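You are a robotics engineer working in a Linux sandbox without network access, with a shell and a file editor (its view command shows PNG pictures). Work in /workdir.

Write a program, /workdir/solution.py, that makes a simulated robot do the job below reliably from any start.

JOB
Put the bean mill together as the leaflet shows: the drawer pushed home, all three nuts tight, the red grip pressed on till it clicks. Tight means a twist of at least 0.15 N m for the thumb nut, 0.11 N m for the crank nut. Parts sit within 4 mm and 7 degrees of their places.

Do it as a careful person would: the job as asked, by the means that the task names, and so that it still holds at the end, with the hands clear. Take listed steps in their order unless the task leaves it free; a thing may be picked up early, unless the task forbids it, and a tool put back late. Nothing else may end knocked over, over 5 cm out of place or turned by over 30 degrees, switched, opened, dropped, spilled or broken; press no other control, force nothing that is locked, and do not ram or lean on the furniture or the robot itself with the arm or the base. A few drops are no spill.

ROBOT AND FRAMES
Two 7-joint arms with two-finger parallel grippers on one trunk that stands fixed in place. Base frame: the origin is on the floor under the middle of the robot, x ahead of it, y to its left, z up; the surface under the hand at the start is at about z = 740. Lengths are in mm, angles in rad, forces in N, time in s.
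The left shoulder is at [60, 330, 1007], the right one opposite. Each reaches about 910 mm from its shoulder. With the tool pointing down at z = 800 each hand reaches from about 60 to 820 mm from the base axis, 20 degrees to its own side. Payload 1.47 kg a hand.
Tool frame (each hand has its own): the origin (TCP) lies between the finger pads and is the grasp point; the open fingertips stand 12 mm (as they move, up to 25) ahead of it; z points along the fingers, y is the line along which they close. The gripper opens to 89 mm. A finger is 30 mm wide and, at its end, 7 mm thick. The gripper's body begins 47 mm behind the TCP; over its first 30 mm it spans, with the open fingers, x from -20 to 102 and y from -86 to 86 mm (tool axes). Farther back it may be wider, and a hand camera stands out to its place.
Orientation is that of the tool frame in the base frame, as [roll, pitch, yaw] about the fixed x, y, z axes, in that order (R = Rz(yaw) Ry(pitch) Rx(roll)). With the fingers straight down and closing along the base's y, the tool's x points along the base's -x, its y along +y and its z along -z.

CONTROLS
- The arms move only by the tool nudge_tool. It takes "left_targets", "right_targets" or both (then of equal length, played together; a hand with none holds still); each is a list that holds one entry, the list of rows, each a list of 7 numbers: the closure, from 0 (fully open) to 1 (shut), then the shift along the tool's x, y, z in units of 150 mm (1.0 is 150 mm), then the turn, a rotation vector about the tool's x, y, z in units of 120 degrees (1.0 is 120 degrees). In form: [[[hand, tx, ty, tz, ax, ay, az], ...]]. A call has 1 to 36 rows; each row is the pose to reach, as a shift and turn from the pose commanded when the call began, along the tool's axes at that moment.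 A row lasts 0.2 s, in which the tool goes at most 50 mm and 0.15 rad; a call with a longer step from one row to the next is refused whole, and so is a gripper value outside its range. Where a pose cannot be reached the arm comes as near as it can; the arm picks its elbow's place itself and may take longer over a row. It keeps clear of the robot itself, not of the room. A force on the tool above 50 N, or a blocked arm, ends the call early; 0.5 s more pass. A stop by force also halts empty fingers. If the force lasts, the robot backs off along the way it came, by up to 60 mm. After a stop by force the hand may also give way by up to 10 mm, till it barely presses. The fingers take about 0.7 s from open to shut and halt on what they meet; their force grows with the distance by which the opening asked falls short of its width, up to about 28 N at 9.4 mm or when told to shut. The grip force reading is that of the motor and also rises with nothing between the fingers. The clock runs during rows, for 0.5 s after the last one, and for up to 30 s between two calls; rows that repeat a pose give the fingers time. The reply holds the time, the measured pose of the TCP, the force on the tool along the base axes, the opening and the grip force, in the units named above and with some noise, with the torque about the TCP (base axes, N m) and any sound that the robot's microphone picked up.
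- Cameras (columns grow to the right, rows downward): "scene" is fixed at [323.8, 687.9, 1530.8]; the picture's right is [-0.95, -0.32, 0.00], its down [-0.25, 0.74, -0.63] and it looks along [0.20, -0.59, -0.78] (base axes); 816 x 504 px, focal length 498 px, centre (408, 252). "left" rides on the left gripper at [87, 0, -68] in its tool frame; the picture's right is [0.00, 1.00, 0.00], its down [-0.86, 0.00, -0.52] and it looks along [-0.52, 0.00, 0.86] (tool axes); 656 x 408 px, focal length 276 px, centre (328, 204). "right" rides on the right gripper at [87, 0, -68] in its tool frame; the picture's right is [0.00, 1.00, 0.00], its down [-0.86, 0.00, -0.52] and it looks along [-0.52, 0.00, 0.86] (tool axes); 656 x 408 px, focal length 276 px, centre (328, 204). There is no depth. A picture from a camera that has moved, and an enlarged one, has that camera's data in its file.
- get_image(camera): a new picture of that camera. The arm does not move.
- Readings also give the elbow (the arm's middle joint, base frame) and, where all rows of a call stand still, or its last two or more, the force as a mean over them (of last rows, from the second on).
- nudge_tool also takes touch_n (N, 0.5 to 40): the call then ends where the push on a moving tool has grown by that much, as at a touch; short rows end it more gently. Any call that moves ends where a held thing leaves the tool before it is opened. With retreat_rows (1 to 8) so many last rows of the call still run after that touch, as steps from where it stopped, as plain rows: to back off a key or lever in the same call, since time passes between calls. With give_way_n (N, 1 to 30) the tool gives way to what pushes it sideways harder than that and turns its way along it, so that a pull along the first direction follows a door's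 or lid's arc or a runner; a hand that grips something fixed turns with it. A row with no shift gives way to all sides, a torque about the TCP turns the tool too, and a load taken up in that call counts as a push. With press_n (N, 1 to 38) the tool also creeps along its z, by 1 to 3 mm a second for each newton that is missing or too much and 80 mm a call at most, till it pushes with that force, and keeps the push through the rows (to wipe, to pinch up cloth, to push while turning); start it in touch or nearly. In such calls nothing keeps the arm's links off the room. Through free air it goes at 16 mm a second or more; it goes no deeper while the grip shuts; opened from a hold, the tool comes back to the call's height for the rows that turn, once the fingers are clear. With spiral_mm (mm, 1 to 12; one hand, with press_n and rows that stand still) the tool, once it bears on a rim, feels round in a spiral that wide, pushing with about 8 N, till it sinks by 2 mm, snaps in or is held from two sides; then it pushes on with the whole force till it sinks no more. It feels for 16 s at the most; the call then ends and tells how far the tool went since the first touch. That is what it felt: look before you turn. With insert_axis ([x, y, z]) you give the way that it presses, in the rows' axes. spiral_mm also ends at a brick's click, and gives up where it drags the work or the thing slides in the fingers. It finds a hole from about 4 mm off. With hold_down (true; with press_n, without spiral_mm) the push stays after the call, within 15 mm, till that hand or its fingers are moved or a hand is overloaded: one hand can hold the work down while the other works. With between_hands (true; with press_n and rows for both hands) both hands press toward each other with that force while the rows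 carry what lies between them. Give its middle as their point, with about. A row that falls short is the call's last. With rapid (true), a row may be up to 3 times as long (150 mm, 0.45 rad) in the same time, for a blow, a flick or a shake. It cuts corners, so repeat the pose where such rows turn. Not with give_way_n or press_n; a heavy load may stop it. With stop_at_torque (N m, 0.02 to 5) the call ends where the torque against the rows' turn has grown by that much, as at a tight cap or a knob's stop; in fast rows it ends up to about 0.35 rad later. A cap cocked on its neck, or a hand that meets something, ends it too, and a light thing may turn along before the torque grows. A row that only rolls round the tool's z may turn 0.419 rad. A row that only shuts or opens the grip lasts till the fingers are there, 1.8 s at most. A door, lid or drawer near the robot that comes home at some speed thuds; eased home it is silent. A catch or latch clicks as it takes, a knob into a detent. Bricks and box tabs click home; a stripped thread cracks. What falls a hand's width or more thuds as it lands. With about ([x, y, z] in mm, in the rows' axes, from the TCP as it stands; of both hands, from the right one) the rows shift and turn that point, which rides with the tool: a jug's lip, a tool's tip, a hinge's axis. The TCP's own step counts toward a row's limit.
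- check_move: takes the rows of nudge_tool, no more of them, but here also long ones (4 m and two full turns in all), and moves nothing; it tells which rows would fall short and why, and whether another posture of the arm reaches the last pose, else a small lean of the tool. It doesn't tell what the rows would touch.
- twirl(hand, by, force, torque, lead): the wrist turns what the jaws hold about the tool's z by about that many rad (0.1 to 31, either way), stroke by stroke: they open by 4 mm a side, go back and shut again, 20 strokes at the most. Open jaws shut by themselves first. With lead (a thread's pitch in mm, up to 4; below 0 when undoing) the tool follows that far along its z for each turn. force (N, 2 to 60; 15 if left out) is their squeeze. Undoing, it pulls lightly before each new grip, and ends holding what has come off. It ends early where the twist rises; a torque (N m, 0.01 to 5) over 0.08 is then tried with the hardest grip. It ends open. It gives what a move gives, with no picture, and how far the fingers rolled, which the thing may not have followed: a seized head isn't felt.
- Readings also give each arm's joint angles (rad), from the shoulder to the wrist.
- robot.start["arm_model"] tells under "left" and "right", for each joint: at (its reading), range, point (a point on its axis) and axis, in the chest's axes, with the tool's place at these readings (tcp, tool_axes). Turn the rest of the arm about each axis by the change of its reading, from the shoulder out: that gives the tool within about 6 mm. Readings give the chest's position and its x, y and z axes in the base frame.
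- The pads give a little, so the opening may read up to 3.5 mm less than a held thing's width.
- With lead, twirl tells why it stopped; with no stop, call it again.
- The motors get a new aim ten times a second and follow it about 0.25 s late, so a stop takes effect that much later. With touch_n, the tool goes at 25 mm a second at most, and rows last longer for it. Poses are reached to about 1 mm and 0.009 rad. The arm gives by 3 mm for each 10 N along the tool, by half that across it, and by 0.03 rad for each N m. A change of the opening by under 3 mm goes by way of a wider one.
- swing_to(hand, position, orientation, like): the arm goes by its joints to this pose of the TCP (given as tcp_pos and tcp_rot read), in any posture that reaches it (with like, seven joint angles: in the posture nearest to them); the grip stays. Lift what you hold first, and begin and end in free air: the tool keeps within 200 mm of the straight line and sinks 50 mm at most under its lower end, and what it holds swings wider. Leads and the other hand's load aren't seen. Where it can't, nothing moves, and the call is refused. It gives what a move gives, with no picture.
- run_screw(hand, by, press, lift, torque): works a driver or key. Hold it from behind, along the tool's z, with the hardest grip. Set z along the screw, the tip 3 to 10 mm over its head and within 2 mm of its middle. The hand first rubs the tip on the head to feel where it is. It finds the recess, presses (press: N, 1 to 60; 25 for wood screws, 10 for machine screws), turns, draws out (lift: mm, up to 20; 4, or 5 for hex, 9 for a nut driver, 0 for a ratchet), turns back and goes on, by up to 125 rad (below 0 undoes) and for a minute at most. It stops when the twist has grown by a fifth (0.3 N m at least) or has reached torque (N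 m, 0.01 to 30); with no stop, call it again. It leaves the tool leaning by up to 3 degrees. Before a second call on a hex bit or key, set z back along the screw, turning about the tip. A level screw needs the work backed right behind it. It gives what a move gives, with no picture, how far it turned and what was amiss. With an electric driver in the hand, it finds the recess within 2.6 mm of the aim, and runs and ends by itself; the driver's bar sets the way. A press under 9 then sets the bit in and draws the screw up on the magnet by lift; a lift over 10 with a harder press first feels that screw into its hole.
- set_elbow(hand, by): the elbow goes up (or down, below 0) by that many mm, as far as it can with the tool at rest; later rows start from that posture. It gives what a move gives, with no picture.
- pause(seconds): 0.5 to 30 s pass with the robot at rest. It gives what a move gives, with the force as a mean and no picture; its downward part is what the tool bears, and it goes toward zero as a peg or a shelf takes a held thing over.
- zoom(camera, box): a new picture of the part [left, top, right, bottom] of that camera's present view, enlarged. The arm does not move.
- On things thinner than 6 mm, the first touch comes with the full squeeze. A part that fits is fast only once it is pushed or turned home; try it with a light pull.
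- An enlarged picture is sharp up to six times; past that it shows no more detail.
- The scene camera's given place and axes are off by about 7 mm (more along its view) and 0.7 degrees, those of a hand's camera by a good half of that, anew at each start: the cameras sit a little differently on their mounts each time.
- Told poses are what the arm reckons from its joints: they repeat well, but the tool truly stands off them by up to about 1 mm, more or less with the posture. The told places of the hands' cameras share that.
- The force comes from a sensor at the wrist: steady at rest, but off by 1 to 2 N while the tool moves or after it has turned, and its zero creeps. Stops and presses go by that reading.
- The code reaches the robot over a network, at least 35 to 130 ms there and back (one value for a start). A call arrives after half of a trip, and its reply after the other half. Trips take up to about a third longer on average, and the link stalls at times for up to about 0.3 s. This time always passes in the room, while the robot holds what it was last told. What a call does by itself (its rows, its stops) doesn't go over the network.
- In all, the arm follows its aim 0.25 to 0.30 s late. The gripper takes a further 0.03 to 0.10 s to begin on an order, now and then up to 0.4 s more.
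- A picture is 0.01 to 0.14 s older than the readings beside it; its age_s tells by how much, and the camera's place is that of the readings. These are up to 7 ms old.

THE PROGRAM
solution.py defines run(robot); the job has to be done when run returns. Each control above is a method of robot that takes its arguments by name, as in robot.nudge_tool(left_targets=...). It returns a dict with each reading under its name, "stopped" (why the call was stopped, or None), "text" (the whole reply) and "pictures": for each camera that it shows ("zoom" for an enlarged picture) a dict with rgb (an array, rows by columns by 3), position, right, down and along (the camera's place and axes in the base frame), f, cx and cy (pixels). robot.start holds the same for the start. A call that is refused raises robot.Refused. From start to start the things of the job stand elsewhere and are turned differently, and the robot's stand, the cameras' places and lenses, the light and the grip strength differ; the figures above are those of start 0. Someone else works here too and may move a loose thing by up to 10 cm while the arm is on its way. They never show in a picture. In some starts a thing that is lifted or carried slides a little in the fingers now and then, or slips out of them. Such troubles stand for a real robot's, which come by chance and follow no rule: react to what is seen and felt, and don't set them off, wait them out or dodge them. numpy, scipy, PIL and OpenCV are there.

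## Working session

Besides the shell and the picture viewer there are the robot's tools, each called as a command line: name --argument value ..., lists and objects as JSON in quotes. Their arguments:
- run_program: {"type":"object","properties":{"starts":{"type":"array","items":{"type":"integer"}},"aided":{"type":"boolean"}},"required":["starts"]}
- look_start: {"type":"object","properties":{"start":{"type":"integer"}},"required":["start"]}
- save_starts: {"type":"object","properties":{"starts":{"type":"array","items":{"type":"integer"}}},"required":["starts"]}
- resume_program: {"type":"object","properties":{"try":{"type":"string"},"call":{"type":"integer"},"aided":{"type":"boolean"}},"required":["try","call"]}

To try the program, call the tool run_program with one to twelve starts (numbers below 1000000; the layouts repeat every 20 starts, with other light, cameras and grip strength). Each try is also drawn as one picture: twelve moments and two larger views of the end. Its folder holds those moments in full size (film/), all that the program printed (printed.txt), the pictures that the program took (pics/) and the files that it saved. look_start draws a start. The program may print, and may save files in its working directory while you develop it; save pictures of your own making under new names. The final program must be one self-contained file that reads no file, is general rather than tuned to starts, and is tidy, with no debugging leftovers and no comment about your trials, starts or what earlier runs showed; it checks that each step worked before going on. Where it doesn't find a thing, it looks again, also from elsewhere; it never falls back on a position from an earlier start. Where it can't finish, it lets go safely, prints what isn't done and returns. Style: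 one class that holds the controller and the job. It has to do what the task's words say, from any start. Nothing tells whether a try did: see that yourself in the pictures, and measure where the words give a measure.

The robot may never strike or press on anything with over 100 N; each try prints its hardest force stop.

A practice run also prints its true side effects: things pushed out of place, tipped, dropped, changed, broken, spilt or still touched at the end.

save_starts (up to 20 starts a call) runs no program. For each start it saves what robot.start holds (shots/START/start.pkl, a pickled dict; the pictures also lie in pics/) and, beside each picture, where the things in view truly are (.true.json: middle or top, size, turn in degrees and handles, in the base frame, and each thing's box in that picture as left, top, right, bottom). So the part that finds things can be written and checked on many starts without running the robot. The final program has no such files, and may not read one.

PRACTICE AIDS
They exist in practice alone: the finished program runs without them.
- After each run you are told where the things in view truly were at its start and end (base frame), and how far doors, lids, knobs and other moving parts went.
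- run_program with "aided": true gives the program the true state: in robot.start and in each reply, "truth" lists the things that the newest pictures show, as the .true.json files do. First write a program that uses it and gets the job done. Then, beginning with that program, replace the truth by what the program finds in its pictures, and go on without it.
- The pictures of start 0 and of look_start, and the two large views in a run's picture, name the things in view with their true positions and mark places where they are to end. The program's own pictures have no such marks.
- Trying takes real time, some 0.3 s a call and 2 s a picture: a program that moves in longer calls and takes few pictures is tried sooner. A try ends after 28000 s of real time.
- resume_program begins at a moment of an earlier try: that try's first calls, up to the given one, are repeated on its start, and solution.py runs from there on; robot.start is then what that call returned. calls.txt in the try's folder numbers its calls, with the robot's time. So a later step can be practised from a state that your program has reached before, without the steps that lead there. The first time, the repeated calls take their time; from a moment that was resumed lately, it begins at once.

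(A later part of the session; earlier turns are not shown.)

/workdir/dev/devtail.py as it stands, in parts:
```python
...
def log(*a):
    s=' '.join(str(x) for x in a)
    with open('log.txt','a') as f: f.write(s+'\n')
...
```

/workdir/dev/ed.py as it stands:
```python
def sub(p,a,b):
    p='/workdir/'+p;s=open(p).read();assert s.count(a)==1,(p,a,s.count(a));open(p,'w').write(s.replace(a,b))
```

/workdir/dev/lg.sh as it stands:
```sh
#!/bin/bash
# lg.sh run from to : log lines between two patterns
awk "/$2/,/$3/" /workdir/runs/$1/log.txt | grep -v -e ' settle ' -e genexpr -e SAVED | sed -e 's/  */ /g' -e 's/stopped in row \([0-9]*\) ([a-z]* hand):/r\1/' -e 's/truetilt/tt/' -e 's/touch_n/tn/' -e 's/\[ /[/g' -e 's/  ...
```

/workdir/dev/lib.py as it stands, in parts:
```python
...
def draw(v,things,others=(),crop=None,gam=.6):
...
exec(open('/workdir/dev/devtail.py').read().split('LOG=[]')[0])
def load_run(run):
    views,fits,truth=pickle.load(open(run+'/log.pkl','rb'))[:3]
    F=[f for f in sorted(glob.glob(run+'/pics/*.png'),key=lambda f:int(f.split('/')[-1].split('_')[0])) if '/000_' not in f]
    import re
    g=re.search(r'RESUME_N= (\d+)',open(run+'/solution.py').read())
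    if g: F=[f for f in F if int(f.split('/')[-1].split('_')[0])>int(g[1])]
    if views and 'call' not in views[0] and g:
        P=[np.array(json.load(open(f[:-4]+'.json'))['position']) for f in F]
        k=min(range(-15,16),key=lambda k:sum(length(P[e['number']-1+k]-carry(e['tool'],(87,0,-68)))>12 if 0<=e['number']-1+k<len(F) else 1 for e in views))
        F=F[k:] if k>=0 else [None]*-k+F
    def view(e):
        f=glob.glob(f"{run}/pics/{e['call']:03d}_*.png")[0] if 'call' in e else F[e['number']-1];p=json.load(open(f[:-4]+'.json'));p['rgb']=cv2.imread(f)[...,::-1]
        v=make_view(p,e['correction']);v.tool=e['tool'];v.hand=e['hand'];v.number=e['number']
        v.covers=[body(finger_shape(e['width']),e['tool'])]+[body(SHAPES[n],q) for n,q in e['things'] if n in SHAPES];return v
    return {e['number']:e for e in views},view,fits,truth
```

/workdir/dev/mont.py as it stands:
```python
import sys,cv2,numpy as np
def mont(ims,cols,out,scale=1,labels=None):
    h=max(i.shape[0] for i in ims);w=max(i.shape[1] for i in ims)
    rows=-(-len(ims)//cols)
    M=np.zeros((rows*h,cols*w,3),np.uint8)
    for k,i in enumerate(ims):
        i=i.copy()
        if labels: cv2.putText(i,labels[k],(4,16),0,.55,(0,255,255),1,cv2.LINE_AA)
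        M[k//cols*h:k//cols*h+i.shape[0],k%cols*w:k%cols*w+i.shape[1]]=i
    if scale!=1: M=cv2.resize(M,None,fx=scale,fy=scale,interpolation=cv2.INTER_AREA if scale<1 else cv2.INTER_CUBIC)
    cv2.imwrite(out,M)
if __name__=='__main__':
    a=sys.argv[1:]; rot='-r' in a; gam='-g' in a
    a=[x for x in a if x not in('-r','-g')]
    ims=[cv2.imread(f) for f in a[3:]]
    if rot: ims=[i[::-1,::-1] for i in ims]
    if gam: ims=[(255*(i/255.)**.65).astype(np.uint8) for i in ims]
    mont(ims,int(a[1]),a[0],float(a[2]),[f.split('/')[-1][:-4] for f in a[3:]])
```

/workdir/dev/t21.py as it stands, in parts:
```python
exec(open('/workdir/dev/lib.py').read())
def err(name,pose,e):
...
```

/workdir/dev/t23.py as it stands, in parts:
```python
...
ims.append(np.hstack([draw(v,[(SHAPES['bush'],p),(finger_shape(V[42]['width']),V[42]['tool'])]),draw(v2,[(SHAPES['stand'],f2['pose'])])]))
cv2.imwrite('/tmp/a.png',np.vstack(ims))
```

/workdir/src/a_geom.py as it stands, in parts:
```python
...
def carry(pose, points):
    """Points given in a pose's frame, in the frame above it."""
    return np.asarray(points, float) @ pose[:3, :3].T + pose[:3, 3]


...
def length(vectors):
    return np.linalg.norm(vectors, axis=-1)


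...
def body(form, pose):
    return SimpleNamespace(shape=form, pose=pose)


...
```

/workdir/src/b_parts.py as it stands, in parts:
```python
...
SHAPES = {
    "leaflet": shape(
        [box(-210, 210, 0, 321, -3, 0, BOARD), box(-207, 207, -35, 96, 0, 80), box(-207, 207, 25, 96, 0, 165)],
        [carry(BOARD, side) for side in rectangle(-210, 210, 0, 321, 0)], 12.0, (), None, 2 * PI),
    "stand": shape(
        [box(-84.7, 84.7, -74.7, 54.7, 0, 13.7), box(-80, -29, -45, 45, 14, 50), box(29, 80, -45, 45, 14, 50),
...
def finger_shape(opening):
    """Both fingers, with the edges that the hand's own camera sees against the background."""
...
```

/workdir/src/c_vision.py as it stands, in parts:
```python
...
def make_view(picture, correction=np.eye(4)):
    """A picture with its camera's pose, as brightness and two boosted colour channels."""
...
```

```bash
cd /workdir && dev/lg.sh 018_start62 'STEP 3' 'stand is not' | grep -v -e hover -e recover | head -50
```

```text
=== STEP 3 put_in_drawer real 332
 plan drawer left cost 1.5 tilt -0.00
 #53 t109 travel r [349. -439.8 1080.6] w31.2 F[0.1 -0.2 -0.1] J[-0.9 -0.6 0.4 2.2 0.2 1.5 -0.6] e1272 
 #54 t114 travel l [278.5 65.1 820.6] w69.9 F[0. 0.1 -0.2] J[-0.5 -0.7 1.4 2.6 1. 1. 1.7] e1229 
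 fit drawer in take_hold pics [26] ok 0.52 moved [-4.7 0.9 0.] [0. 0. -0.7] -> [272. 42.5 740.] yaw 175.3 lean 0.0 ERR [-0.3 -0. -0.5] yaw 0 tt 0
 #56 t116 take_hold l [274.6 67.2 795.7] w69.9 F[0. -0.2 0.2] 
 #57 t117 take_hold l [273.3 66.5 774.2] w69.9 F[-0.2 0.3 0.1] tn=6 
 #58 t119 open_to l [273.3 66.5 774.4] w56.0 F[-0.3 0.1 0.] 
 fit drawer in pick_up pics [27] ok 0.38 moved [-0.1 -0.7 0.] [0. -0. -0.1] -> [271.3 41.8 740.] yaw 175.3 lean 0.0 ERR [-0.9 -0.7 -0.5] yaw -1 tt 0
 #60 t120 pick_up l [273.9 66.3 804.4] w56.0 F[-0.2 0.2 -0.9] 
 #61 t126 travel l [412.5 3. 869.9] w56.0 F[0.3 0. -1.1] J[-1.4 -0.3 2. 2.1 0.4 0.9 -0.4] e1276 
 #62 t129 travel l [454.2 -16.5 848.8] w0.0 F[-0.1 0. -0.2] J[-1.7 -0.5 2.3 2. 0.4 0.9 -1.2] e1253 r9 the held thing left the tool 
!! Trouble: the drawer slipped out of the fingers.
 #63 t131 open_to l [454.2 -16.5 848.9] w10.0 F[0.1 0.1 -0.2] 
 #64 t132 free_hands l [454. -16.8 882.9] w10.0 F[0. -0.1 0.2] 
 #65 t137 travel l [341.7 50.2 1085.3] w88.8 F[0.1 -0.2 0.1] J[-1.5 0.4 2.5 2. -0.4 1.4 1.1] e1290 
 #67 t140 travel l [471.4 49.5 1085.3] w88.8 F[0.1 -0.3 -0.3] J[-1.5 0.3 2.4 2. -0.6 1.1 1.] e1298 
 #69 t144 travel l [351.7 440.6 1078.5] w88.8 F[-0.1 -0.4 -0.3] J[-2. 1.1 2.4 2.2 -0.7 1.9 0.4] e1170 
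 #70 t148 travel r [471.5 -189.7 1085.4] w88.8 F[0.3 -0.2 -0.2] J[-0.8 -0.8 0.8 2.3 0.6 1.1 -0.2] e1233 
 found drawer [459.2 3.6 740.] yaw 2.5 lean 0.0
 plan drawer left cost 0.9 tilt -0.00
 #72 t155 travel r [350.3 -440.9 1078.9] w88.8 F[0.3 -0.1 -0.3] J[-0.9 -0.6 0.4 2.2 0.2 1.5 -0.6] e1273 
 #73 t161 travel l [461.7 -20.8 821.9] w69.9 F[-0.4 0. -0.2] J[-0.3 1. 1.3 1.9 -1. 1.2 -0.2] e1165 
 fit drawer in take_hold pics [31] ok 0.33 moved [-2.4 -2.5 0.] [0. 0. 0.5] -> [456.7 1.1 740.] yaw 3.0 lean 0.0 ERR [-1.8 -3.4 -7.5] yaw 1 tt 13
 #75 t163 take_hold l [457.5 -22.3 795.3] w69.9 F[-0.1 -0.2 0.1] 
 #76 t164 take_hold l [458. -23. 773.5] w69.9 F[0.1 0. -0.2] tn=6 
 #77 t166 open_to l [458.4 -23.4 773.5] w56.0 F[-0.1 -0.1 -0.1] 
 fit drawer in pick_up pics [32] ok 0.25 moved [-0.2 0.1 0.] [-0. 0. 0.1] -> [456.9 1.2 740.] yaw 3.1 lean 0.0 ERR [-0.5 -3.3 -7.5] yaw 0 tt 13
 #79 t168 pick_up l [457.9 -23. 803.7] w56.0 F[0.3 0. -0.9] 
 #80 t170 travel l [455.3 -16.5 848.5] w56.0 F[0.2 -0.1 -0.9] J[-0.4 0.9 1.4 1.9 -1. 1.2 -0.3] e1174 
 fit stand in measure_stand pics [33] ok 0.30 moved [-2.4 -0.4 -0.] [0. 0. -0.2] -> [455.3 104.6 740.] yaw -1.6 lean 0.0 ERR [-1. -1.4 -0.] yaw -1 tt 0
 fit drawer in put_in_drawer pics [34] SLID 0.45 moved [0.3 6.5 5.8] [10.1 -0.3 -0.1] -> [456.2 14.6 820.8] yaw -1.7 lean 10.1 ERR [-1.2 1.5 -3.6] yaw 0 tt 13
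 #83 t174 put_in_drawer l [452. -17.7 796.6] w56.0 F[0.2 0.1 -0.3] tn=5 
 fit drawer in put_in_drawer pics [35] same 0.47 moved [0. 0.1 0.] [0. 0. 0.] -> [452.3 8.1 763.9] yaw -1.0 lean 0.2 ERR [-0.8 0.6 -4.6] yaw -0 tt 3
 #90 t182 put_in_drawer l [452.3 -8.1 789.8] w56.0 F[0.2 -0.2 -1.] tn=4 r5 TOUCH 
 #91 t184 put_in_drawer l [452.7 -16.4 789.3] w56.0 F[0.1 -0.4 -0.7] 
 fit drawer in put_in_drawer pics [36] same 0.46 moved [-0.2 -0.2 -0.1] [0. -0. 0.] -> [453.2 9.3 756.6] yaw -1.6 lean 0.2 ERR [-1.1 0.8 -4.] yaw 0 tt 3
 #95 t188 put_in_drawer l [452.2 -7.9 789.4] w56.0 F[-0.2 -1.1 -1.2] tn=4 r5 TOUCH 
 #96 t190 put_in_drawer l [452.6 -16.5 788.9] w56.0 F[-0.2 0. -0.5] 
 fit drawer in put_in_drawer pics [37] same 0.46 moved [0.1 0.1 0.] [-0. -0. 0.] -> [453.2 9.5 756.3] yaw -2.1 lean 0.4 ERR [-1.1 -0.1 -4.2] yaw -0 tt 4
 #101 t196 put_in_drawer l [451.8 -7.9 788.1] w56.0 F[0. -0.7 -0.8] tn=4 r6 TOUCH 
 #102 t197 put_in_drawer l [452.7 -16.8 787.5] w56.0 F[-0.2 -0.1 -0.3] 
 fit drawer in put_in_drawer pics [38] same 0.46 moved [0. -0.1 -0.] [-0. 0. -0.] -> [453.3 8.8 754.7] yaw -1.3 lean 0.2 ERR [-1. 0.3 -3.8] yaw 1 tt 3
 #106 t202 put_in_drawer l [451.8 -8. 790.6] w56.0 F[0. -1. -1.1] tn=4 r5 TOUCH 
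 #107 t203 put_in_drawer l [453.5 -16.1 791.5] w56.0 F[0. 0. -0.4] 
!! Trouble: the drawer does not go into its slot.
 #108 t205 free_hands l [452.8 -16.2 843.2] w56.0 F[-0.1 -0.2 -0.7] 
 #109 t207 travel l [452. -17.3 847.5] w56.0 F[0.1 0.1 -0.5] J[-0.5 0.9 1.4 2. -1. 1. -0.3] e1173 
 fit stand in measure_stand pics [39] FAILED 0.19 moved [0. 0. 0.] [0. 0. 0.] -> [455.3 104.6 740.] yaw -1.6 lean 0.0 ERR [-1. -2.4 -0.] yaw -1 tt 0
!! Trouble: the stand is not where it was.
```

```bash
cd /workdir && dev/lg.sh 018_start67 'STEP 12' 'STEP 13' | head -24; echo; dev/lg.sh 018_start60 'STEP 6' 'does not go' | grep -v travel| head -30
```

```text
=== STEP 12 stack thumb nut 3.141592653589793 real 1026
 plan thumb nut left cost 1.6 tilt -0.00
 #314 t537 travel l [525.8 17.3 810.6] w39.2 F[-0.5 0.1 0.8] J[0.3 0.5 0.3 1.8 -0.2 0.8 -0.] e1237 
 fit thumb nut in take_hold pics [100] ok 0.47 moved [1.3 1.7 0.] [0. 0. 0.] -> [526.8 19.1 740.] yaw 0.0 lean 0.0 ERR [-0.2 1.1 0.5] yaw -0 tt 0
 #316 t538 take_hold l [526.9 19. 785.2] w39.2 F[-0.3 -0.5 0.9] 
 #317 t540 take_hold l [527.1 19.1 769.1] w38.8 F[0.3 -0.2 0.2] tn=6 
 #318 t541 open_to l [527. 19.1 769.1] w25.2 F[0.1 -0.1 0.] 
 fit thumb nut in pick_up pics [101] ok 0.58 moved [0.3 -0.2 0.] [0. 0. 0.] -> [527.1 18.9 740.] yaw -0.0 lean 0.0 ERR [0.1 0.9 0.5] yaw -0 tt 0
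 #320 t543 pick_up l [526.9 19.4 799.4] w16.1 F[0.2 -0.1 -0.5] 
 #321 t544 travel l [526.7 19.6 799.2] w0.0 F[0.5 -0.3 0.7] J[0.3 0.5 0.3 1.9 -0.2 0.8 -0.1] e1234 r2 the held thing left the tool 
!! Trouble: the thumb nut slipped out of the fingers.
 #322 t545 open_to l [526.7 19.3 799.3] w10.1 F[0.3 -0.1 0.] 
 #323 t547 free_hands l [526. 19.9 821.5] w10.1 F[0.3 -0.1 -0.1] 
 #324 t551 travel l [341.5 49.1 1084.7] w88.5 F[0.2 -0.6 0.2] J[0.3 -0.4 0.4 2.1 0.1 1.3 0.7] e1298 
 #326 t553 travel l [471.6 50.7 1084.8] w88.5 F[0.4 -1.5 0.7] J[0.2 -0.2 0.5 2.1 -0.2 0.9 0.8] e1303 
 #328 t558 travel l [349.5 440.1 1080.] w88.5 F[-0.3 -0.1 0.3] J[0. -0.6 -0.3 2.2 -0.2 1.5 -0.2] e1277 
 #329 t562 travel r [471. -189.8 1084.9] w88.5 F[-0.1 0.6 0.5] J[-0.8 -0.9 0.9 2.3 0.7 1.1 -0.2] e1220 
 plan thumb nut left cost 1.5 tilt -0.00
 #331 t566 travel r [350.3 -440.1 1080.8] w88.5 F[-0.1 0.6 0.1] J[-1. -0.6 0.4 2.2 0.2 1.5 -0.6] e1270 
 #332 t572 travel l [524.6 20.3 840.] w38.8 F[0.3 -0.3 0.6] J[0.4 0.4 0.2 1.8 -0.1 0.9 0.4] e1250 
 fit thumb nut in take_hold pics [105] FAILED 0.02 moved [0. 0. 0.] [0. 0. 0.] -> [525.7 20.5 770.1] yaw 0.1 lean 0.0 ERR [-1.3 1.5 30.6] yaw 0 tt 0
!! Trouble: the thumb nut is not where it was.
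 #334 t573 free_hands l [525.3 20. 850.] w38.8 F[-0.2 -0.2 0.2] 
 #335 t577 travel l [340.8 49.2 1085.1] w88.9 F[0.2 -0.5 0.4] J[0.5 -0.3 0.3 2.1 0. 1.3 0.8] e1300 

=== STEP 6 stack ring burr real 435
 plan ring burr left cost 1.4 tilt -0.00
 fit ring burr in take_hold pics [40] ok 0.62 moved [0.5 0.9 0.] [0. 0. -24.8] -> [554.7 315.8 740.] yaw -178.2 lean 0.0 ERR [-0.3 -0.2 0.] yaw -1 tt 0
!! Trouble: the ring burr is turned otherwise than it seemed.
 #106 t194 free_hands l [553.9 314.3 825.2] w69.6 F[0.2 0.8 0.4] 
 plan ring burr left cost 1.3 tilt -0.00
 fit ring burr in take_hold pics [44] ok 0.61 moved [0.3 0.3 0.] [0. 0. -0.9] -> [554.8 315.7 740.] yaw -177.0 lean 0.0 ERR [-0.2 -0.3 0.] yaw 0 tt 0
 #115 t208 take_hold l [554.7 316.2 791.] w69.6 F[0.4 -0.1 -0.3] 
 #116 t210 take_hold l [554.1 315.5 772.4] w69.6 F[-0.2 0. 0.4] tn=6 
 #117 t211 open_to l [554.2 315.5 772.6] w55.5 F[-0.1 0.1 0.4] 
 fit ring burr in pick_up pics [45] ok 0.55 moved [0.4 0.4 0.] [-0. -0. 0.1] -> [555.1 316.2 740.] yaw -176.9 lean 0.0 ERR [0.1 0.2 -0.] yaw 0 tt 0
 #119 t212 pick_up l [553.7 315.1 802.2] w55.5 F[-0.2 0.2 -2.6] 
 fit stand in measure_stand pics [46] ok 0.58 moved [-1. -1. 0.] [0. 0. -0.2] -> [566.4 98.1 739.3] yaw -87.0 lean 0.0 ERR [-0.6 -0.4 -0.7] yaw 0 tt 0
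 fit stand in aim pics [47, 48] ok 0.59 moved [-0.3 -0.1 -0.4] [0. 0. 0.] -> [566.1 98. 738.9] yaw -87.0 lean 0.0 ERR [-0.9 -0.5 -1.1] yaw 0 tt 0
 fit ring burr in aim pics [49] SLID 0.48 moved [-0.9 0.8 -2.4] [0.5 0.3 0.] -> [566.4 98.2 829.7] yaw 93.2 lean 0.7 ERR [-0.6 -1. -0.3] yaw -4 tt 0
 #126 t223 hover l [566.5 99.2 847.2] w55.5 F[-0.4 0. -2.5] 
 #131 t229 lower l [566.3 97.6 843.2] w55.1 F[0.3 -0.9 -2.1] tn=4 r7 TOUCH 
 #132 t230 lower l [565.9 98.7 848.] w55.1 F[0.3 -0.1 -2.6] 
 fit ring burr in lower pics [50] SLID 0.51 moved [0.4 -0.3 0.7] [1.1 0.9 0.] -> [566.3 98.2 813.7] yaw 93.3 lean 1.6 ERR [-0.5 -1.2 -0.3] yaw -4 tt 1
 #134 t232 hover l [565.3 100.2 847.6] w55.1 F[0.1 -0.2 -2.7] 
 #138 t237 lower l [565.3 98.9 840.8] w55.1 F[2.7 -1.2 -4.7] tn=4 r8 TOUCH 
 #139 t238 lower l [564.5 99.2 847.3] w55.1 F[-0.3 -0.1 -2.4] 
 fit ring burr in lower pics [51] SLID 0.49 moved [0.1 -1. 0.2] [-1.7 -1.1 0.] -> [565.4 96.7 813.3] yaw 92.8 lean 2.1 ERR [-0.9 -0.8 -0.7] yaw -4 tt 2
 #141 t239 hover l [566.4 99.4 847.7] w55.1 F[0. -0.2 -2.5] 
 #145 t244 lower l [565.5 99.7 842.8] w55.1 F[-0.2 -0.1 -2.2] tn=4 r8 TOUCH 
 #146 t245 lower l [565.5 100. 847.6] w55.1 F[0.2 0.1 -2.2] 
 fit ring burr in lower pics [52] SLID 0.49 moved [0.4 -0.6 -0.2] [-2.6 -1.8 0.] -> [566.3 98. 813.4] yaw 92.8 lean 3.3 ERR [-1.2 -1.4 -0.6] yaw -5 tt 3
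 #148 t247 hover l [566.5 98.1 847.1] w55.1 F[0.4 0. -2.8] 
 #150 t250 lower l [566.8 98.5 842.9] w55.1 F[0.1 -0.3 -2.3] tn=4 r6 TOUCH 
 #151 t251 lower l [566.6 98.8 847.7] w54.8 F[0.1 -0.3 -2.2] 
```

```bash
cd /workdir && cat > dev/sf.py <<'E'
# sf.py run:pic[:c] ... draw the (last) fit made on these pictures
exec(open('/workdir/dev/lib.py').read())
ims=[];R={}
for a in sys.argv[1:]:
    run,n,*o=a.split(':');n=int(n)
    run=glob.glob(f'/workdir/runs/{run.split("_")[0]}_start{run.split("_")[1]}')[0]
    if run not in R: R[run]=load_run(run)
    V,view,fits,truth=R[run];v=view(V[n]);F=[f for f in fits if n in f['pics']]
    im=draw(v,[(SHAPES[f['name']],f['pose']) for f in F[-1:]] if 'n' not in o else [])
    cv2.putText(im,a,(5,20),0,.6,(0,0,255),2);ims.append(im)
c=3 if len(ims)>4 else 2
while len(ims)%c: ims.append(ims[0]*0)
im=np.vstack([np.hstack(ims[i:i+c]) for i in range(0,len(ims),c)])
if c==3: im=cv2.resize(im,None,fx=.78,fy=.78,interpolation=cv2.INTER_AREA)
cv2.imwrite('/tmp/a.png',im)
E
grep -c . runs/018_start67/calls.txt; OMP_NUM_THREADS=1 python3 dev/sf.py 018_62:33 018_62:39 018_60:49 018_67:89 018_69:92 018_63:73
```

```text
368Traceback (most recent call last):
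  File "/workdir/dev/sf.py", line 8, in <module>
    V,view,fits,truth=R[run];v=view(V[n]);F=[f for f in fits if n in f['pics']]
                               ~~~~^^^^^^
  File "<string>", line 47, in view
IndexError: list index out of range
```

View /tmp/a.png

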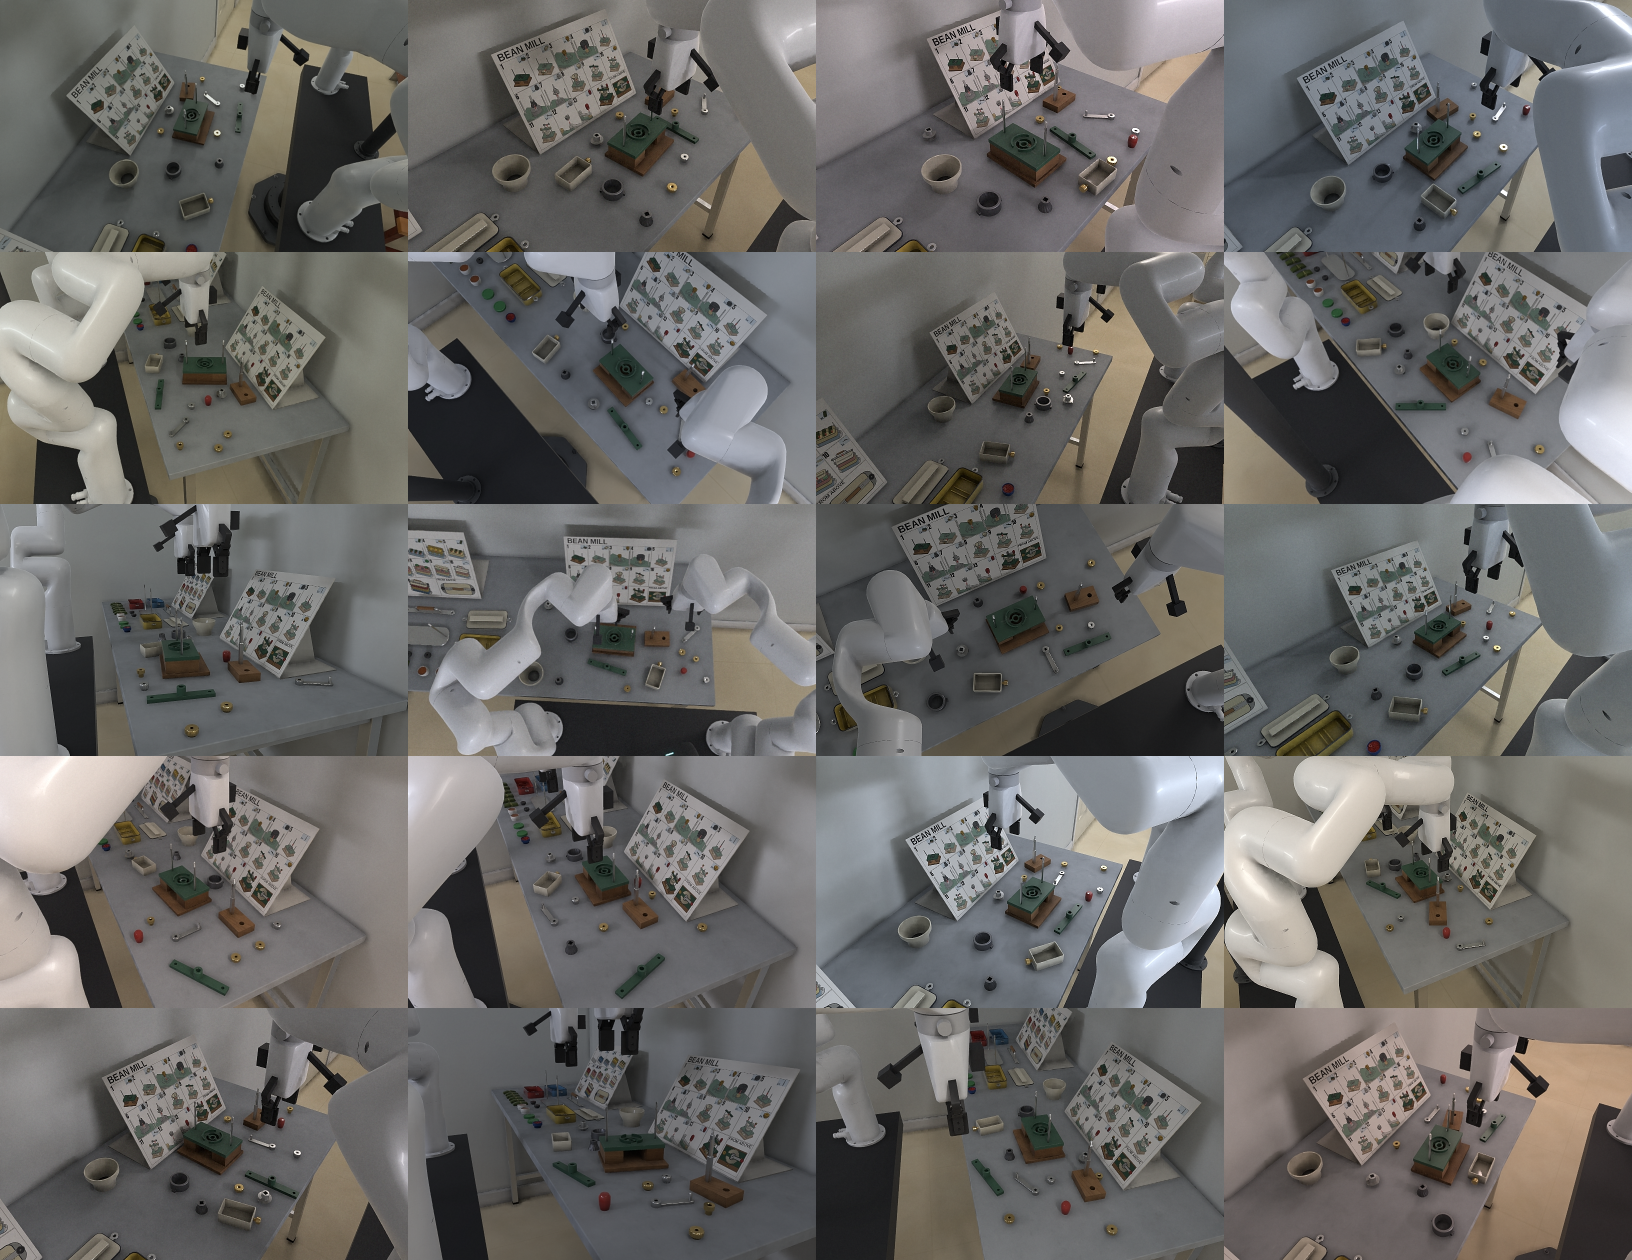

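```bash
cd /workdir && ls runs/018_start62/pics | head -12 | tr '\n' ' '; head -8 runs/018_start62/calls.txt; ls runs/014_start12/pics | grep png | tr '\n' ' ' | cut -c1-600; python3 - <<'E'
import pickle
v=pickle.load(open('/workdir/runs/018_start62/log.pkl','rb'))[0];print([(e['number'],e['call']) for e in v[:8]])
E
```

```text
000_left.json 000_left.png 000_right.json 000_right.png 000_scene.json 000_scene.png 008_zoom.json 008_zoom.png 009_zoom.json 009_zoom.png 013_zoom.json 013_zoom.png 1 2.5 s nudge_tool
2 4.3 s nudge_tool
3 7.8 s swing_to
4 11.1 s swing_to
5 14.7 s nudge_tool
6 14.8 s zoom
7 15.0 s zoom
8 19.0 s nudge_tool
404_zoom.png 410_zoom.png 416_zoom.png 422_zoom.png 423_scene.png 425_zoom.png 431_zoom.png 436_zoom.png 439_zoom.png 441_zoom.png 442_zoom.png 444_zoom.png 448_zoom.png 449_zoom.png 450_zoom.png 453_zoom.png 455_zoom.png 457_zoom.png 459_zoom.png 461_zoom.png 462_zoom.png 464_zoom.png 467_zoom.png 470_zoom.png 472_zoom.png 474_zoom.png 476_zoom.png 
[(1, 6), (2, 7), (3, 10), (4, 11), (5, 13), (6, 14), (7, 16), (8, 17)]
```

```bash
cd /workdir && python3 - <<'E'
exec(open('/workdir/dev/ed.py').read())
s=open('dev/lib.py').read()
i=s.index('def load_run(run):')
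s=s[:i]+'''def load_run(run):
    views,fits,truth=pickle.load(open(run+'/log.pkl','rb'))[:3]
    F=[f for f in sorted(glob.glob(run+'/pics/*.png'),key=lambda f:int(f.split('/')[-1].split('_')[0])) if '/000_' not in f]
    F=F[len(F)-len(views):]
    def view(e):
        f=F[e['number']-1];p=json.load(open(f[:-4]+'.json'));p['rgb']=cv2.imread(f)[...,::-1]
        assert length(np.array(p['position'])-carry(e['tool'],(87,0,-68)))<25
        v=make_view(p,e['correction']);v.tool=e['tool'];v.hand=e['hand'];v.number=e['number']
        v.covers=[body(finger_shape(e['width']),e['tool'])]+[body(SHAPES[n],q) for n,q in e['things'] if n in SHAPES];return v
    return {e['number']:e for e in views},view,fits,truth
'''
open('dev/lib.py','w').write(s)
E
rm /tmp/a.png; OMP_NUM_THREADS=1 python3 dev/sf.py 018_62:33 018_62:39 018_60:49 018_67:89 018_69:92 018_63:73
```

```text
(no output)
```

View /tmp/a.png

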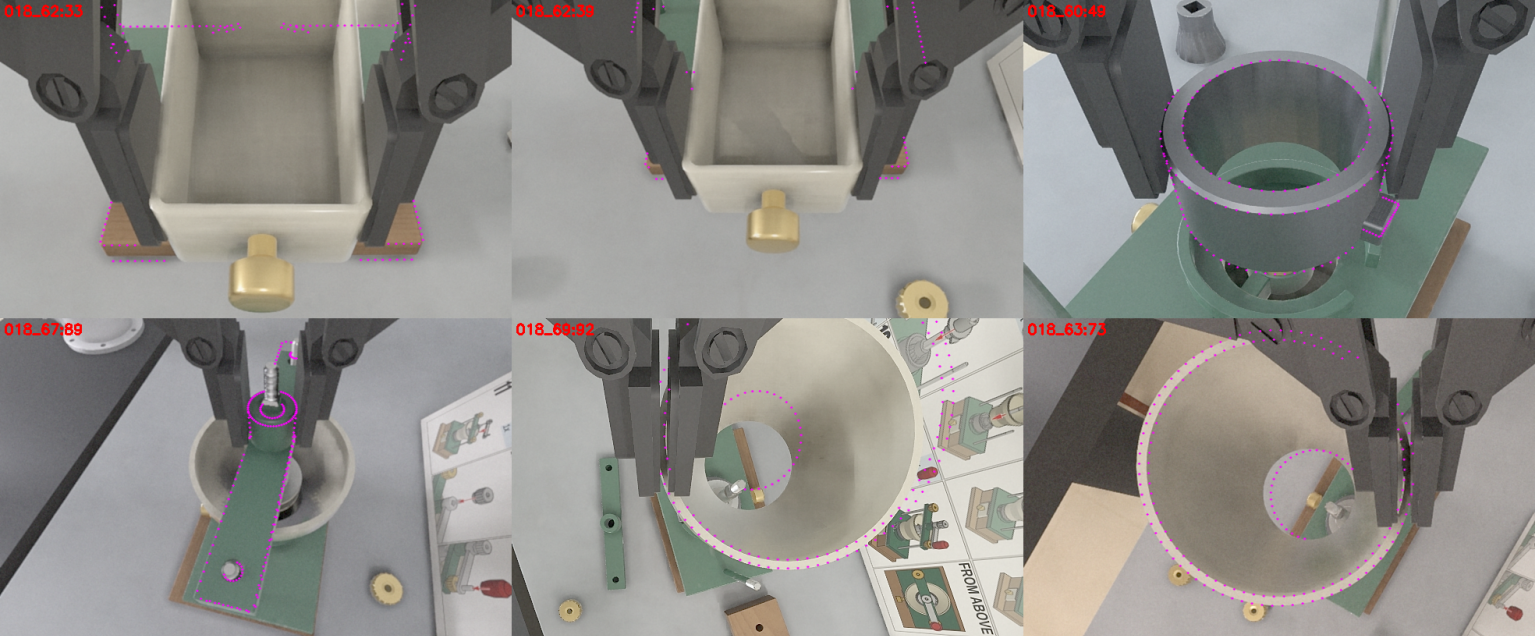

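```bash
cd /workdir && for s in 61 63 64 65 67 69 71; do echo "-- $s"; dev/lg.sh 018_start$s 'STEP 10' 'STEP 11' | grep -e 'fit hopper in aim' -e check_seated -e '!!' | sed 's/moved.*lean/lean/'; dev/lg.sh 018_start$s 'STEP 10' 'STEP 11' | grep 'lower.*tn' | awk '{printf "%s ", $7} END {print ""}'; done;  dev/lg.sh 018_start69 'STEP 11' 'does not sit' | grep -v -e travel -e take_hold| tail -12
```

```text
-- 61
 fit hopper in aim pics [74] same 0.39 lean 0.2 ERR [-0. -1.7 -0.6] yaw 0 tt 1
 fit hopper in check_seated pics [75] ok 0.68 lean 0.0 ERR [-0.1 -0.5 0.8] yaw -0 tt 0
920.1] 893.6] 
-- 63
 fit hopper in aim pics [73] SLID 0.33 lean 0.5 ERR [2. 0.6 2.3] yaw 0 tt 5
!! Trouble: the hopper does not go down to its place.
 fit hopper in aim pics [87] same 0.37 lean 0.3 ERR [1. -0.8 -0.2] yaw 0 tt 3
 fit hopper in check_seated pics [88] ok 0.65 lean 0.0 ERR [0.4 -0.7 0.4] yaw -0 tt 0
915.6] 899.8] 899.9] 897.5] 900.] 900.1] 898.8] 900.2] 897.6] 899.1] 899.6] 918.5] 894.3] 
-- 64
 fit hopper in aim pics [75] same 0.45 lean 0.3 ERR [-1.4 -0.4 -0.2] yaw -0 tt 0
 fit hopper in check_seated pics [76] ok 0.68 lean 0.0 ERR [-1. -0.8 0.7] yaw 0 tt 0
920.] 894.2] 
-- 65
 fit hopper in aim pics [82] same 0.42 lean 0.3 ERR [-1.3 0.5 -1.6] yaw 0 tt 2
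 fit hopper in check_seated pics [83] ok 0.72 lean 0.0 ERR [-0.1 1.3 -0.4] yaw 0 tt 0
920.] 893.8] 
-- 67
 fit hopper in aim pics [79] same 0.27 lean 0.2 ERR [-0.4 -1.1 -2.7] yaw 0 tt 5
 fit hopper in check_seated pics [80] ok 0.65 lean 0.0 ERR [-0.5 0.2 1.3] yaw -0 tt 0
920.9] 897.9] 
-- 69
 fit hopper in aim pics [92] SLID 0.29 lean 13.3 ERR [0.5 4.6 10.9] yaw 0 tt 3
!! Trouble: the hopper does not go down to its place.
 fit hopper in aim pics [106] SLID 0.54 lean 6.5 ERR [-0.3 0.2 -0.1] yaw -0 tt 6
 fit hopper in check_seated pics [107] ok 0.64 lean 0.0 ERR [-1. -0.3 0.4] yaw -0 tt 0
937.1] 930.2] 930.7] 930.4] 930.4] 929.8] 930.5] 929.8] 930.5] 907.9] 925.2] 899.1] 
-- 71
 fit hopper in aim pics [74] SLID 0.23 lean 3.4 ERR [0.8 2.3 0.7] yaw -0 tt 5
 fit hopper in check_seated pics [82] ok 0.67 lean 0.0 ERR [-1.3 0.3 0.8] yaw -0 tt 0
917.] 900.3] 900.7] 900.5] 900.4] 900.5] 894.7] 894.7] 894.3] 
 #359 t589 lower l [412.3 90.3 953.1] w21.2 F[0.1 0.2 -1.9] 
 fit bridge in lower pics [121] same 0.24 moved [-0. 0.2 -0.] [-0. -0. -0.] -> [413.3 91.4 911.3] yaw 87.2 lean 0.1 ERR [0.3 -0.6 0.3] yaw -6 tt 0
 #361 t592 hover l [413.5 91. 953.9] w21.2 F[0.1 -0.2 -2.1] 
 #363 t595 lower l [414.5 91.9 948.5] w20.3 F[-0.1 -0.1 -2.1] tn=4 r7 TOUCH 
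 #364 t596 lower l [414.4 91.7 953.2] w20.3 F[0. -0.5 -2.2] 
 fit bridge in lower pics [122] same 0.21 moved [0. 0.1 -0.] [0. -0. 0.] -> [415.4 92.9 911.4] yaw 87.2 lean 0.1 ERR [0.4 -0. 0.4] yaw -14 tt 2
 #366 t599 hover l [411.4 87. 953.6] w20.3 F[0.2 0. -1.5] 
 #368 t604 lower l [411.9 87.7 922.7] w20.3 F[-0.1 0.1 -2.] tn=4 r20 TOUCH 
 #369 t606 open_to l [412. 87.6 922.8] w31.1 F[-0.1 -0.2 0.1] 
 #370 t607 let_go l [412. 87.7 1006.2] w31.1 F[0.2 -0.2 0.] 
 fit bridge in check_seated pics [123] ok 0.21 moved [0.1 -0.7 5.9] [0. 0. -0.] -> [414.4 90.3 885.6] yaw 87.1 lean 0.0 ERR [1.4 1.3 5.6] yaw -15 tt 0
!! Trouble: the bridge does not sit in its place.
```

```bash
cd /workdir && dev/lg.sh 018_start64 'STEP 14' 'come tight' 330 | grep -v travel | cut -c1-300;  dev/lg.sh 018_start65 'STEP 15' 'STEP 17' 330 | grep 'by=' | cut -c1-300; dev/lg.sh 018_start65 'STEP 19' 'assembled' 330 | grep -v -e travel -e take_hold | cut -c1-250
```

```text
=== STEP 14 run_down_thumb_nut 3.141592653589793 real 921
 fit stand in measure_stand pics [104] ok 0.54 moved [0.7 -2.3 0.] [0. 0. -0.1] -> [476.1 93.2 740.2] yaw 161.0 lean 0.0 ERR [2.3 -1.4 0.2] yaw 0 tt 0
 fit thumb nut in screw pics [105] ok 0.40 moved [-2.8 1.4 0.] [0. 0. 0.] -> [537.7 72.1 896.] yaw 11.0 lean 0.0 ERR [-0.3 0.1 0.5] yaw 0 tt 0
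 #300 t527 screw l [537.9 72.5 925.4] w39.2 F[0.1 -0.2 0.2] tn=6 
 #302 t590 screw l [537.6 72.4 922.1] w39.2 F[-0.6 -0.4 -0.6] T[0.06 -0.07 0.] by=30 lead=1 torque=0.25 fingers rolled: 19.024 | strokes: 7
 #303 t650 screw l [538.3 72.5 921.3] w39.2 F[-0.5 -0.7 -0.6] T[0.11 -0.07 0.] by=16.8 lead=1 torque=0.25 fingers rolled: 15.533 | strokes: 6
 #304 t670 screw l [538.2 72.7 920.8] w39.9 F[-0.4 -0.5 -0.4] T[0.08 -0.05 0.] by=1.26 lead=1 torque=0.25 fingers rolled: 1.257 | strokes: 2
 #305 t672 screw l [538.6 73.2 965.6] w39.9 F[-0.3 -0.6 -0.6] 
 #306 t674 unwind l [538.5 72.6 966.] w39.9 F[-0.2 -0.7 -0.3] J[-0. 0.3 0.6 1.7 -0.1 1.2 -1.5] e1276 
 fit stand in measure_stand pics [106] ok 0.56 moved [-3.3 1.8 0.] [0. 0. 0.] -> [472.7 95. 740.2] yaw 161.0 lean 0.0 ERR [-1. 0.4 0.2] yaw 0 tt 0
 fit thumb nut in check_seated pics [107] ok 0.41 moved [0.3 -0.1 -0.] [0. 0. -0.] -> [537.3 72.8 890.3] yaw -19.0 lean 0.0 ERR [-0.7 0.8 -0.2] yaw -0 tt 0
=== STEP 15 tighten_thumb_nut 0 real 1223
 fit stand in measure_stand pics [108] ok 0.55 moved [1.6 -0.7 0.] [0. 0. -0.] -> [474.4 94.2 740.2] yaw 161.0 lean 0.0 ERR [0.6 -0.3 0.2] yaw 0 tt 0
 fit thumb nut in screw pics [109] ok 0.28 moved [1.1 -0.6 -0.] [0. 0. 0.] -> [411.7 115.9 894.4] yaw 26.0 lean 0.0 ERR [2.7 -1.1 4.9] yaw -0 tt 180
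 #312 t682 screw l [411.4 115.7 923.2] w39.2 F[0. -0.1 -0.1] tn=6 
 #314 t743 screw l [409.1 117.4 925.7] w26.9 F[-0.5 0.1 -0.3] T[-0.01 -0.06 0.] by=30 lead=1 torque=0.25 fingers rolled: 18.5 | strokes: 7
 #315 t812 screw l [407.9 116.8 925.9] w25.9 F[0.2 0.1 -0.4] T[-0.02 0.06 0.] by=30 lead=1 torque=0.25 fingers rolled: 19.024 | strokes: 7
 #316 t879 screw l [409.6 116.8 926.7] w25.9 F[-0.1 -0.1 -0.4] T[0. 0. 0.] by=22.5 lead=1 torque=0.25 fingers rolled: 18.85 | strokes: 7
 #317 t904 screw l [408.6 116.9 926.7] w25.9 F[0.4 -0.3 0.] T[0.04 0.07 0.01] by=3.63 lead=1 torque=0.25 fingers rolled: 3.63 | strokes: 3
 #318 t906 screw l [408.4 116.9 971.2] w25.9 F[0.4 -0.4 -0.1] 
 #319 t908 unwind l [408.5 116.7 971.4] w25.9 F[0.4 -0.2 -0.1] J[0.3 -0.2 0.2 2.3 0.1 1.1 -0.2] e1304 
 fit stand in measure_stand pics [110] ok 0.56 moved [-0.3 -0. 0.] [0. 0. 0.] -> [474.1 94.2 740.2] yaw 161.0 lean 0.0 ERR [0.4 -0.3 0.2] yaw 0 tt 0
 fit thumb nut in check_seated pics [111] ok 0.26 moved [0.1 -0.7 1.6] [0. 0. -0.] -> [409.9 115.7 891.6] yaw 161.0 lean 0.0 ERR [0.9 -0.3 2.1] yaw -0 tt 180
!! Trouble: the thumb nut does not come tight.
 #348 t795 screw r [501.7 -123.1 921.1] w38.4 F[0.1 -0.3 0.3] T[0.08 0.01 0.02] by=30 lead=1 torque=0.25 fingers rolled: 19.548 | strokes: 7
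 #349 t855 screw r [501.4 -123.4 918.9] w38.4 F[0.4 -0.4 0.1] T[0.1 0.07 0.02] by=30 lead=1 torque=0.25 fingers rolled: 15.708 | strokes: 6
 #350 t888 screw r [501.2 -123.4 918.4] w38.8 F[0.3 -0.1 -0.3] T[0.01 0.05 -0.01] by=24.7 lead=1 torque=0.25 the twist at the wrist rose to the torque asked for fingers rolled: 3.857 | strokes: 4
 #362 t960 screw l [507.3 14.1 918.3] w38.8 F[-0.1 0.6 -0.1] T[-0.09 0.01 0.01] by=30 lead=1 torque=0.25 the twist at the wrist rose to the torque asked for fingers rolled: 7.138 | strokes: 7
=== STEP 19 tighten_crank_nut real 1835
 fit stand in measure_stand pics [132] ok 0.54 moved [-0.9 -0. 0.] [0. 0. -0.] -> [503.6 -55.2 739.3] yaw -92.1 lean 0.0 ERR [-0.4 0.2 -0.7] yaw -0 tt 0
 fit crank nut in screw pics [133] ok 0.46 moved [0.3 -0.4 0.] [0. 0. -0.] -> [503.9 -54.6 930.3] yaw 132.3 lean 0.0 ERR [-0.1 0.4 0.8] yaw -0 tt 0
 #412 t1051 screw r [504.6 -54.9 960.5] w35.5 F[0.2 0.1 -0.1] tn=6 
 #416 t1115 screw r [502.7 -53.9 957.8] w35.2 F[0.5 -0.3 -0.1] T[0.06 0.08 0.01] by=30 lead=1 torque=0.18 fingers rolled: 18.151 | strokes: 7
 #417 t1184 screw r [502.8 -53.9 954.3] w34.9 F[0.5 0.3 0.] T[0. 0.08 0.] by=30 lead=1 torque=0.18 fingers rolled: 19.024 | strokes: 7
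 #418 t1208 screw r [503.1 -54.2 954.] w34.9 F[0.4 0.3 -0.2] T[-0.03 0.05 -0.01] by=30 lead=1 torque=0.18 the twist at the wrist rose to the torque asked for fingers rolled: 2.129 | strokes: 3
 #419 t1210 screw r [502.8 -53.9 999.3] w34.9 F[0.6 -0.2 -0.1] 
 #420 t1212 unwind r [502.8 -54.2 999.] w34.9 F[0.5 0.1 -0.3] J[0.4 0.2 0.2 1.7 -0. 1.2 1.1] e1287 
 fit stand in measure_stand pics [134] ok 0.52 moved [-0.4 1. 0.] [0. 0. 0.2] -> [503.2 -54.2 739.3] yaw -91.9 lean 0.0 ERR [-0.8 1.2 -0.7] yaw 0 tt 0
 fit crank nut in check_seated pics [135] ok 0.39 moved [0. 0.1 0.8] [0. 0. 0.] -> [503.2 -54.1 924.9] yaw -91.9 lean 0.0 ERR [0.2 0.9 0.4] yaw -0 tt 1
 #424 t1219 tighten_crank_nut l [449.6 47.8 1005.6] w3.6 F[-0.3 -0.5 0.2] 
 fit crank in measure_crank pics [136] ok 0.40 moved [0.3 -0.8 0.1] [-0. -0. -134.1] -> [503.3 -54.7 912.2] yaw 132.2 lean 0.0 ERR [0.5 0.7 1.2] yaw 0 tt 2
=== STEP 20 put_on_grip real 2246
 plan grip right cost 0.7 tilt -0.00
 #432 t1242 open_to r [467. -381.8 777.1] w24.8 F[-0.3 -0.1 -0.2] 
 fit grip in pick_up pics [138] ok 0.50 moved [0.5 -0.1 0.] [0. -0. 0.] -> [467.6 -381.7 740.] yaw -0.0 lean 0.0 ERR [0.6 0.3 0.] yaw 0 tt 0
 #434 t1244 pick_up r [467.1 -381.7 807.9] w24.8 F[-0.3 0.1 -0.2] 
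 fit stand in measure_stand pics [139] ok 0.58 moved [0.9 -1.2 0.] [0. 0. -0.1] -> [504.1 -55.4 739.3] yaw -92.0 lean 0.0 ERR [0.1 -0. -0.7] yaw 0 tt 0
 fit crank in measure_crank pics [140, 141] ok 0.62 moved [-0. -0.2 -0.9] [0. 0. 0.1] -> [504.2 -56.1 911.3] yaw 132.1 lean 0.0 ERR [1.4 -0.7 0.3] yaw 0 tt 2
 fit grip in aim pics [142] same 0.47 moved [0.4 0.1 -0.2] [-0. 0. 0.] -> [452.8 1.8 956.9] yaw 42.0 lean 0.2 ERR [0.8 0.8 -0.1] yaw 0 tt 0
 #441 t1252 hover r [450.8 1.3 975.6] w24.8 F[-0.3 0. -0.5] 
 #444 t1258 lower r [451.5 1.6 953.2] w24.8 F[0. 0.2 1.3] tn=4 r17 TOUCH heard: snap
 #445 t1266 press_grip r [501.5 -133.8 953.4] w24.8 F[-0.7 2.5 0.3] 
 #446 t1269 press_grip r [503.9 -134.2 952.3] w24.8 F[-0.5 1.3 9.7] press_n=10 
 #447 t1271 press_grip r [504.2 -134.3 941.6] w24.5 F[-1.1 0.8 11.9] press_n=16 
 #448 t1274 press_grip r [505.7 -134.2 940.8] w24.5 F[-2. -1.6 22.7] press_n=22 
 #449 t1276 press_grip r [507.2 -134.4 940.7] w24.5 F[-2.8 -2.2 28.5] press_n=28 
 #450 t1279 press_grip r [501.4 -134.3 941.9] w24.5 F[0.4 0.8 0.9] press_n=1 
 #451 t1281 press_grip r [501.6 -133.9 942.6] w24.5 F[-0.3 1.1 -0.1] tn=3 r8 TOUCH 
 #452 t1283 press_grip r [501.6 -134. 942.] w24.5 F[-0.3 0.4 0.9] tn=5 r6 TOUCH 
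 #453 t1284 open_to r [501. -134.7 942.] w33.2 F[-0.2 -0.2 -0.1] 
 #454 t1286 let_go r [501.4 -134.2 986.3] w33.2 F[-0.3 -0.2 -0.2] 
 fit grip in check_seated pics [143] ok 0.43 moved [0.3 -0.1 -3.4] [0. 0. 0.] -> [501.9 -134.2 912.9] yaw 42.1 lean 0.0 ERR [-2.1 -2.2 -4.1] yaw 0 tt 1
=== STEP 21 withdraw real 2369
 #456 t1287 free_hands r [501.3 -134.4 995.8] w33.2 F[-0.1 0.1 0.] 
!! The bean mill is assembled.
```

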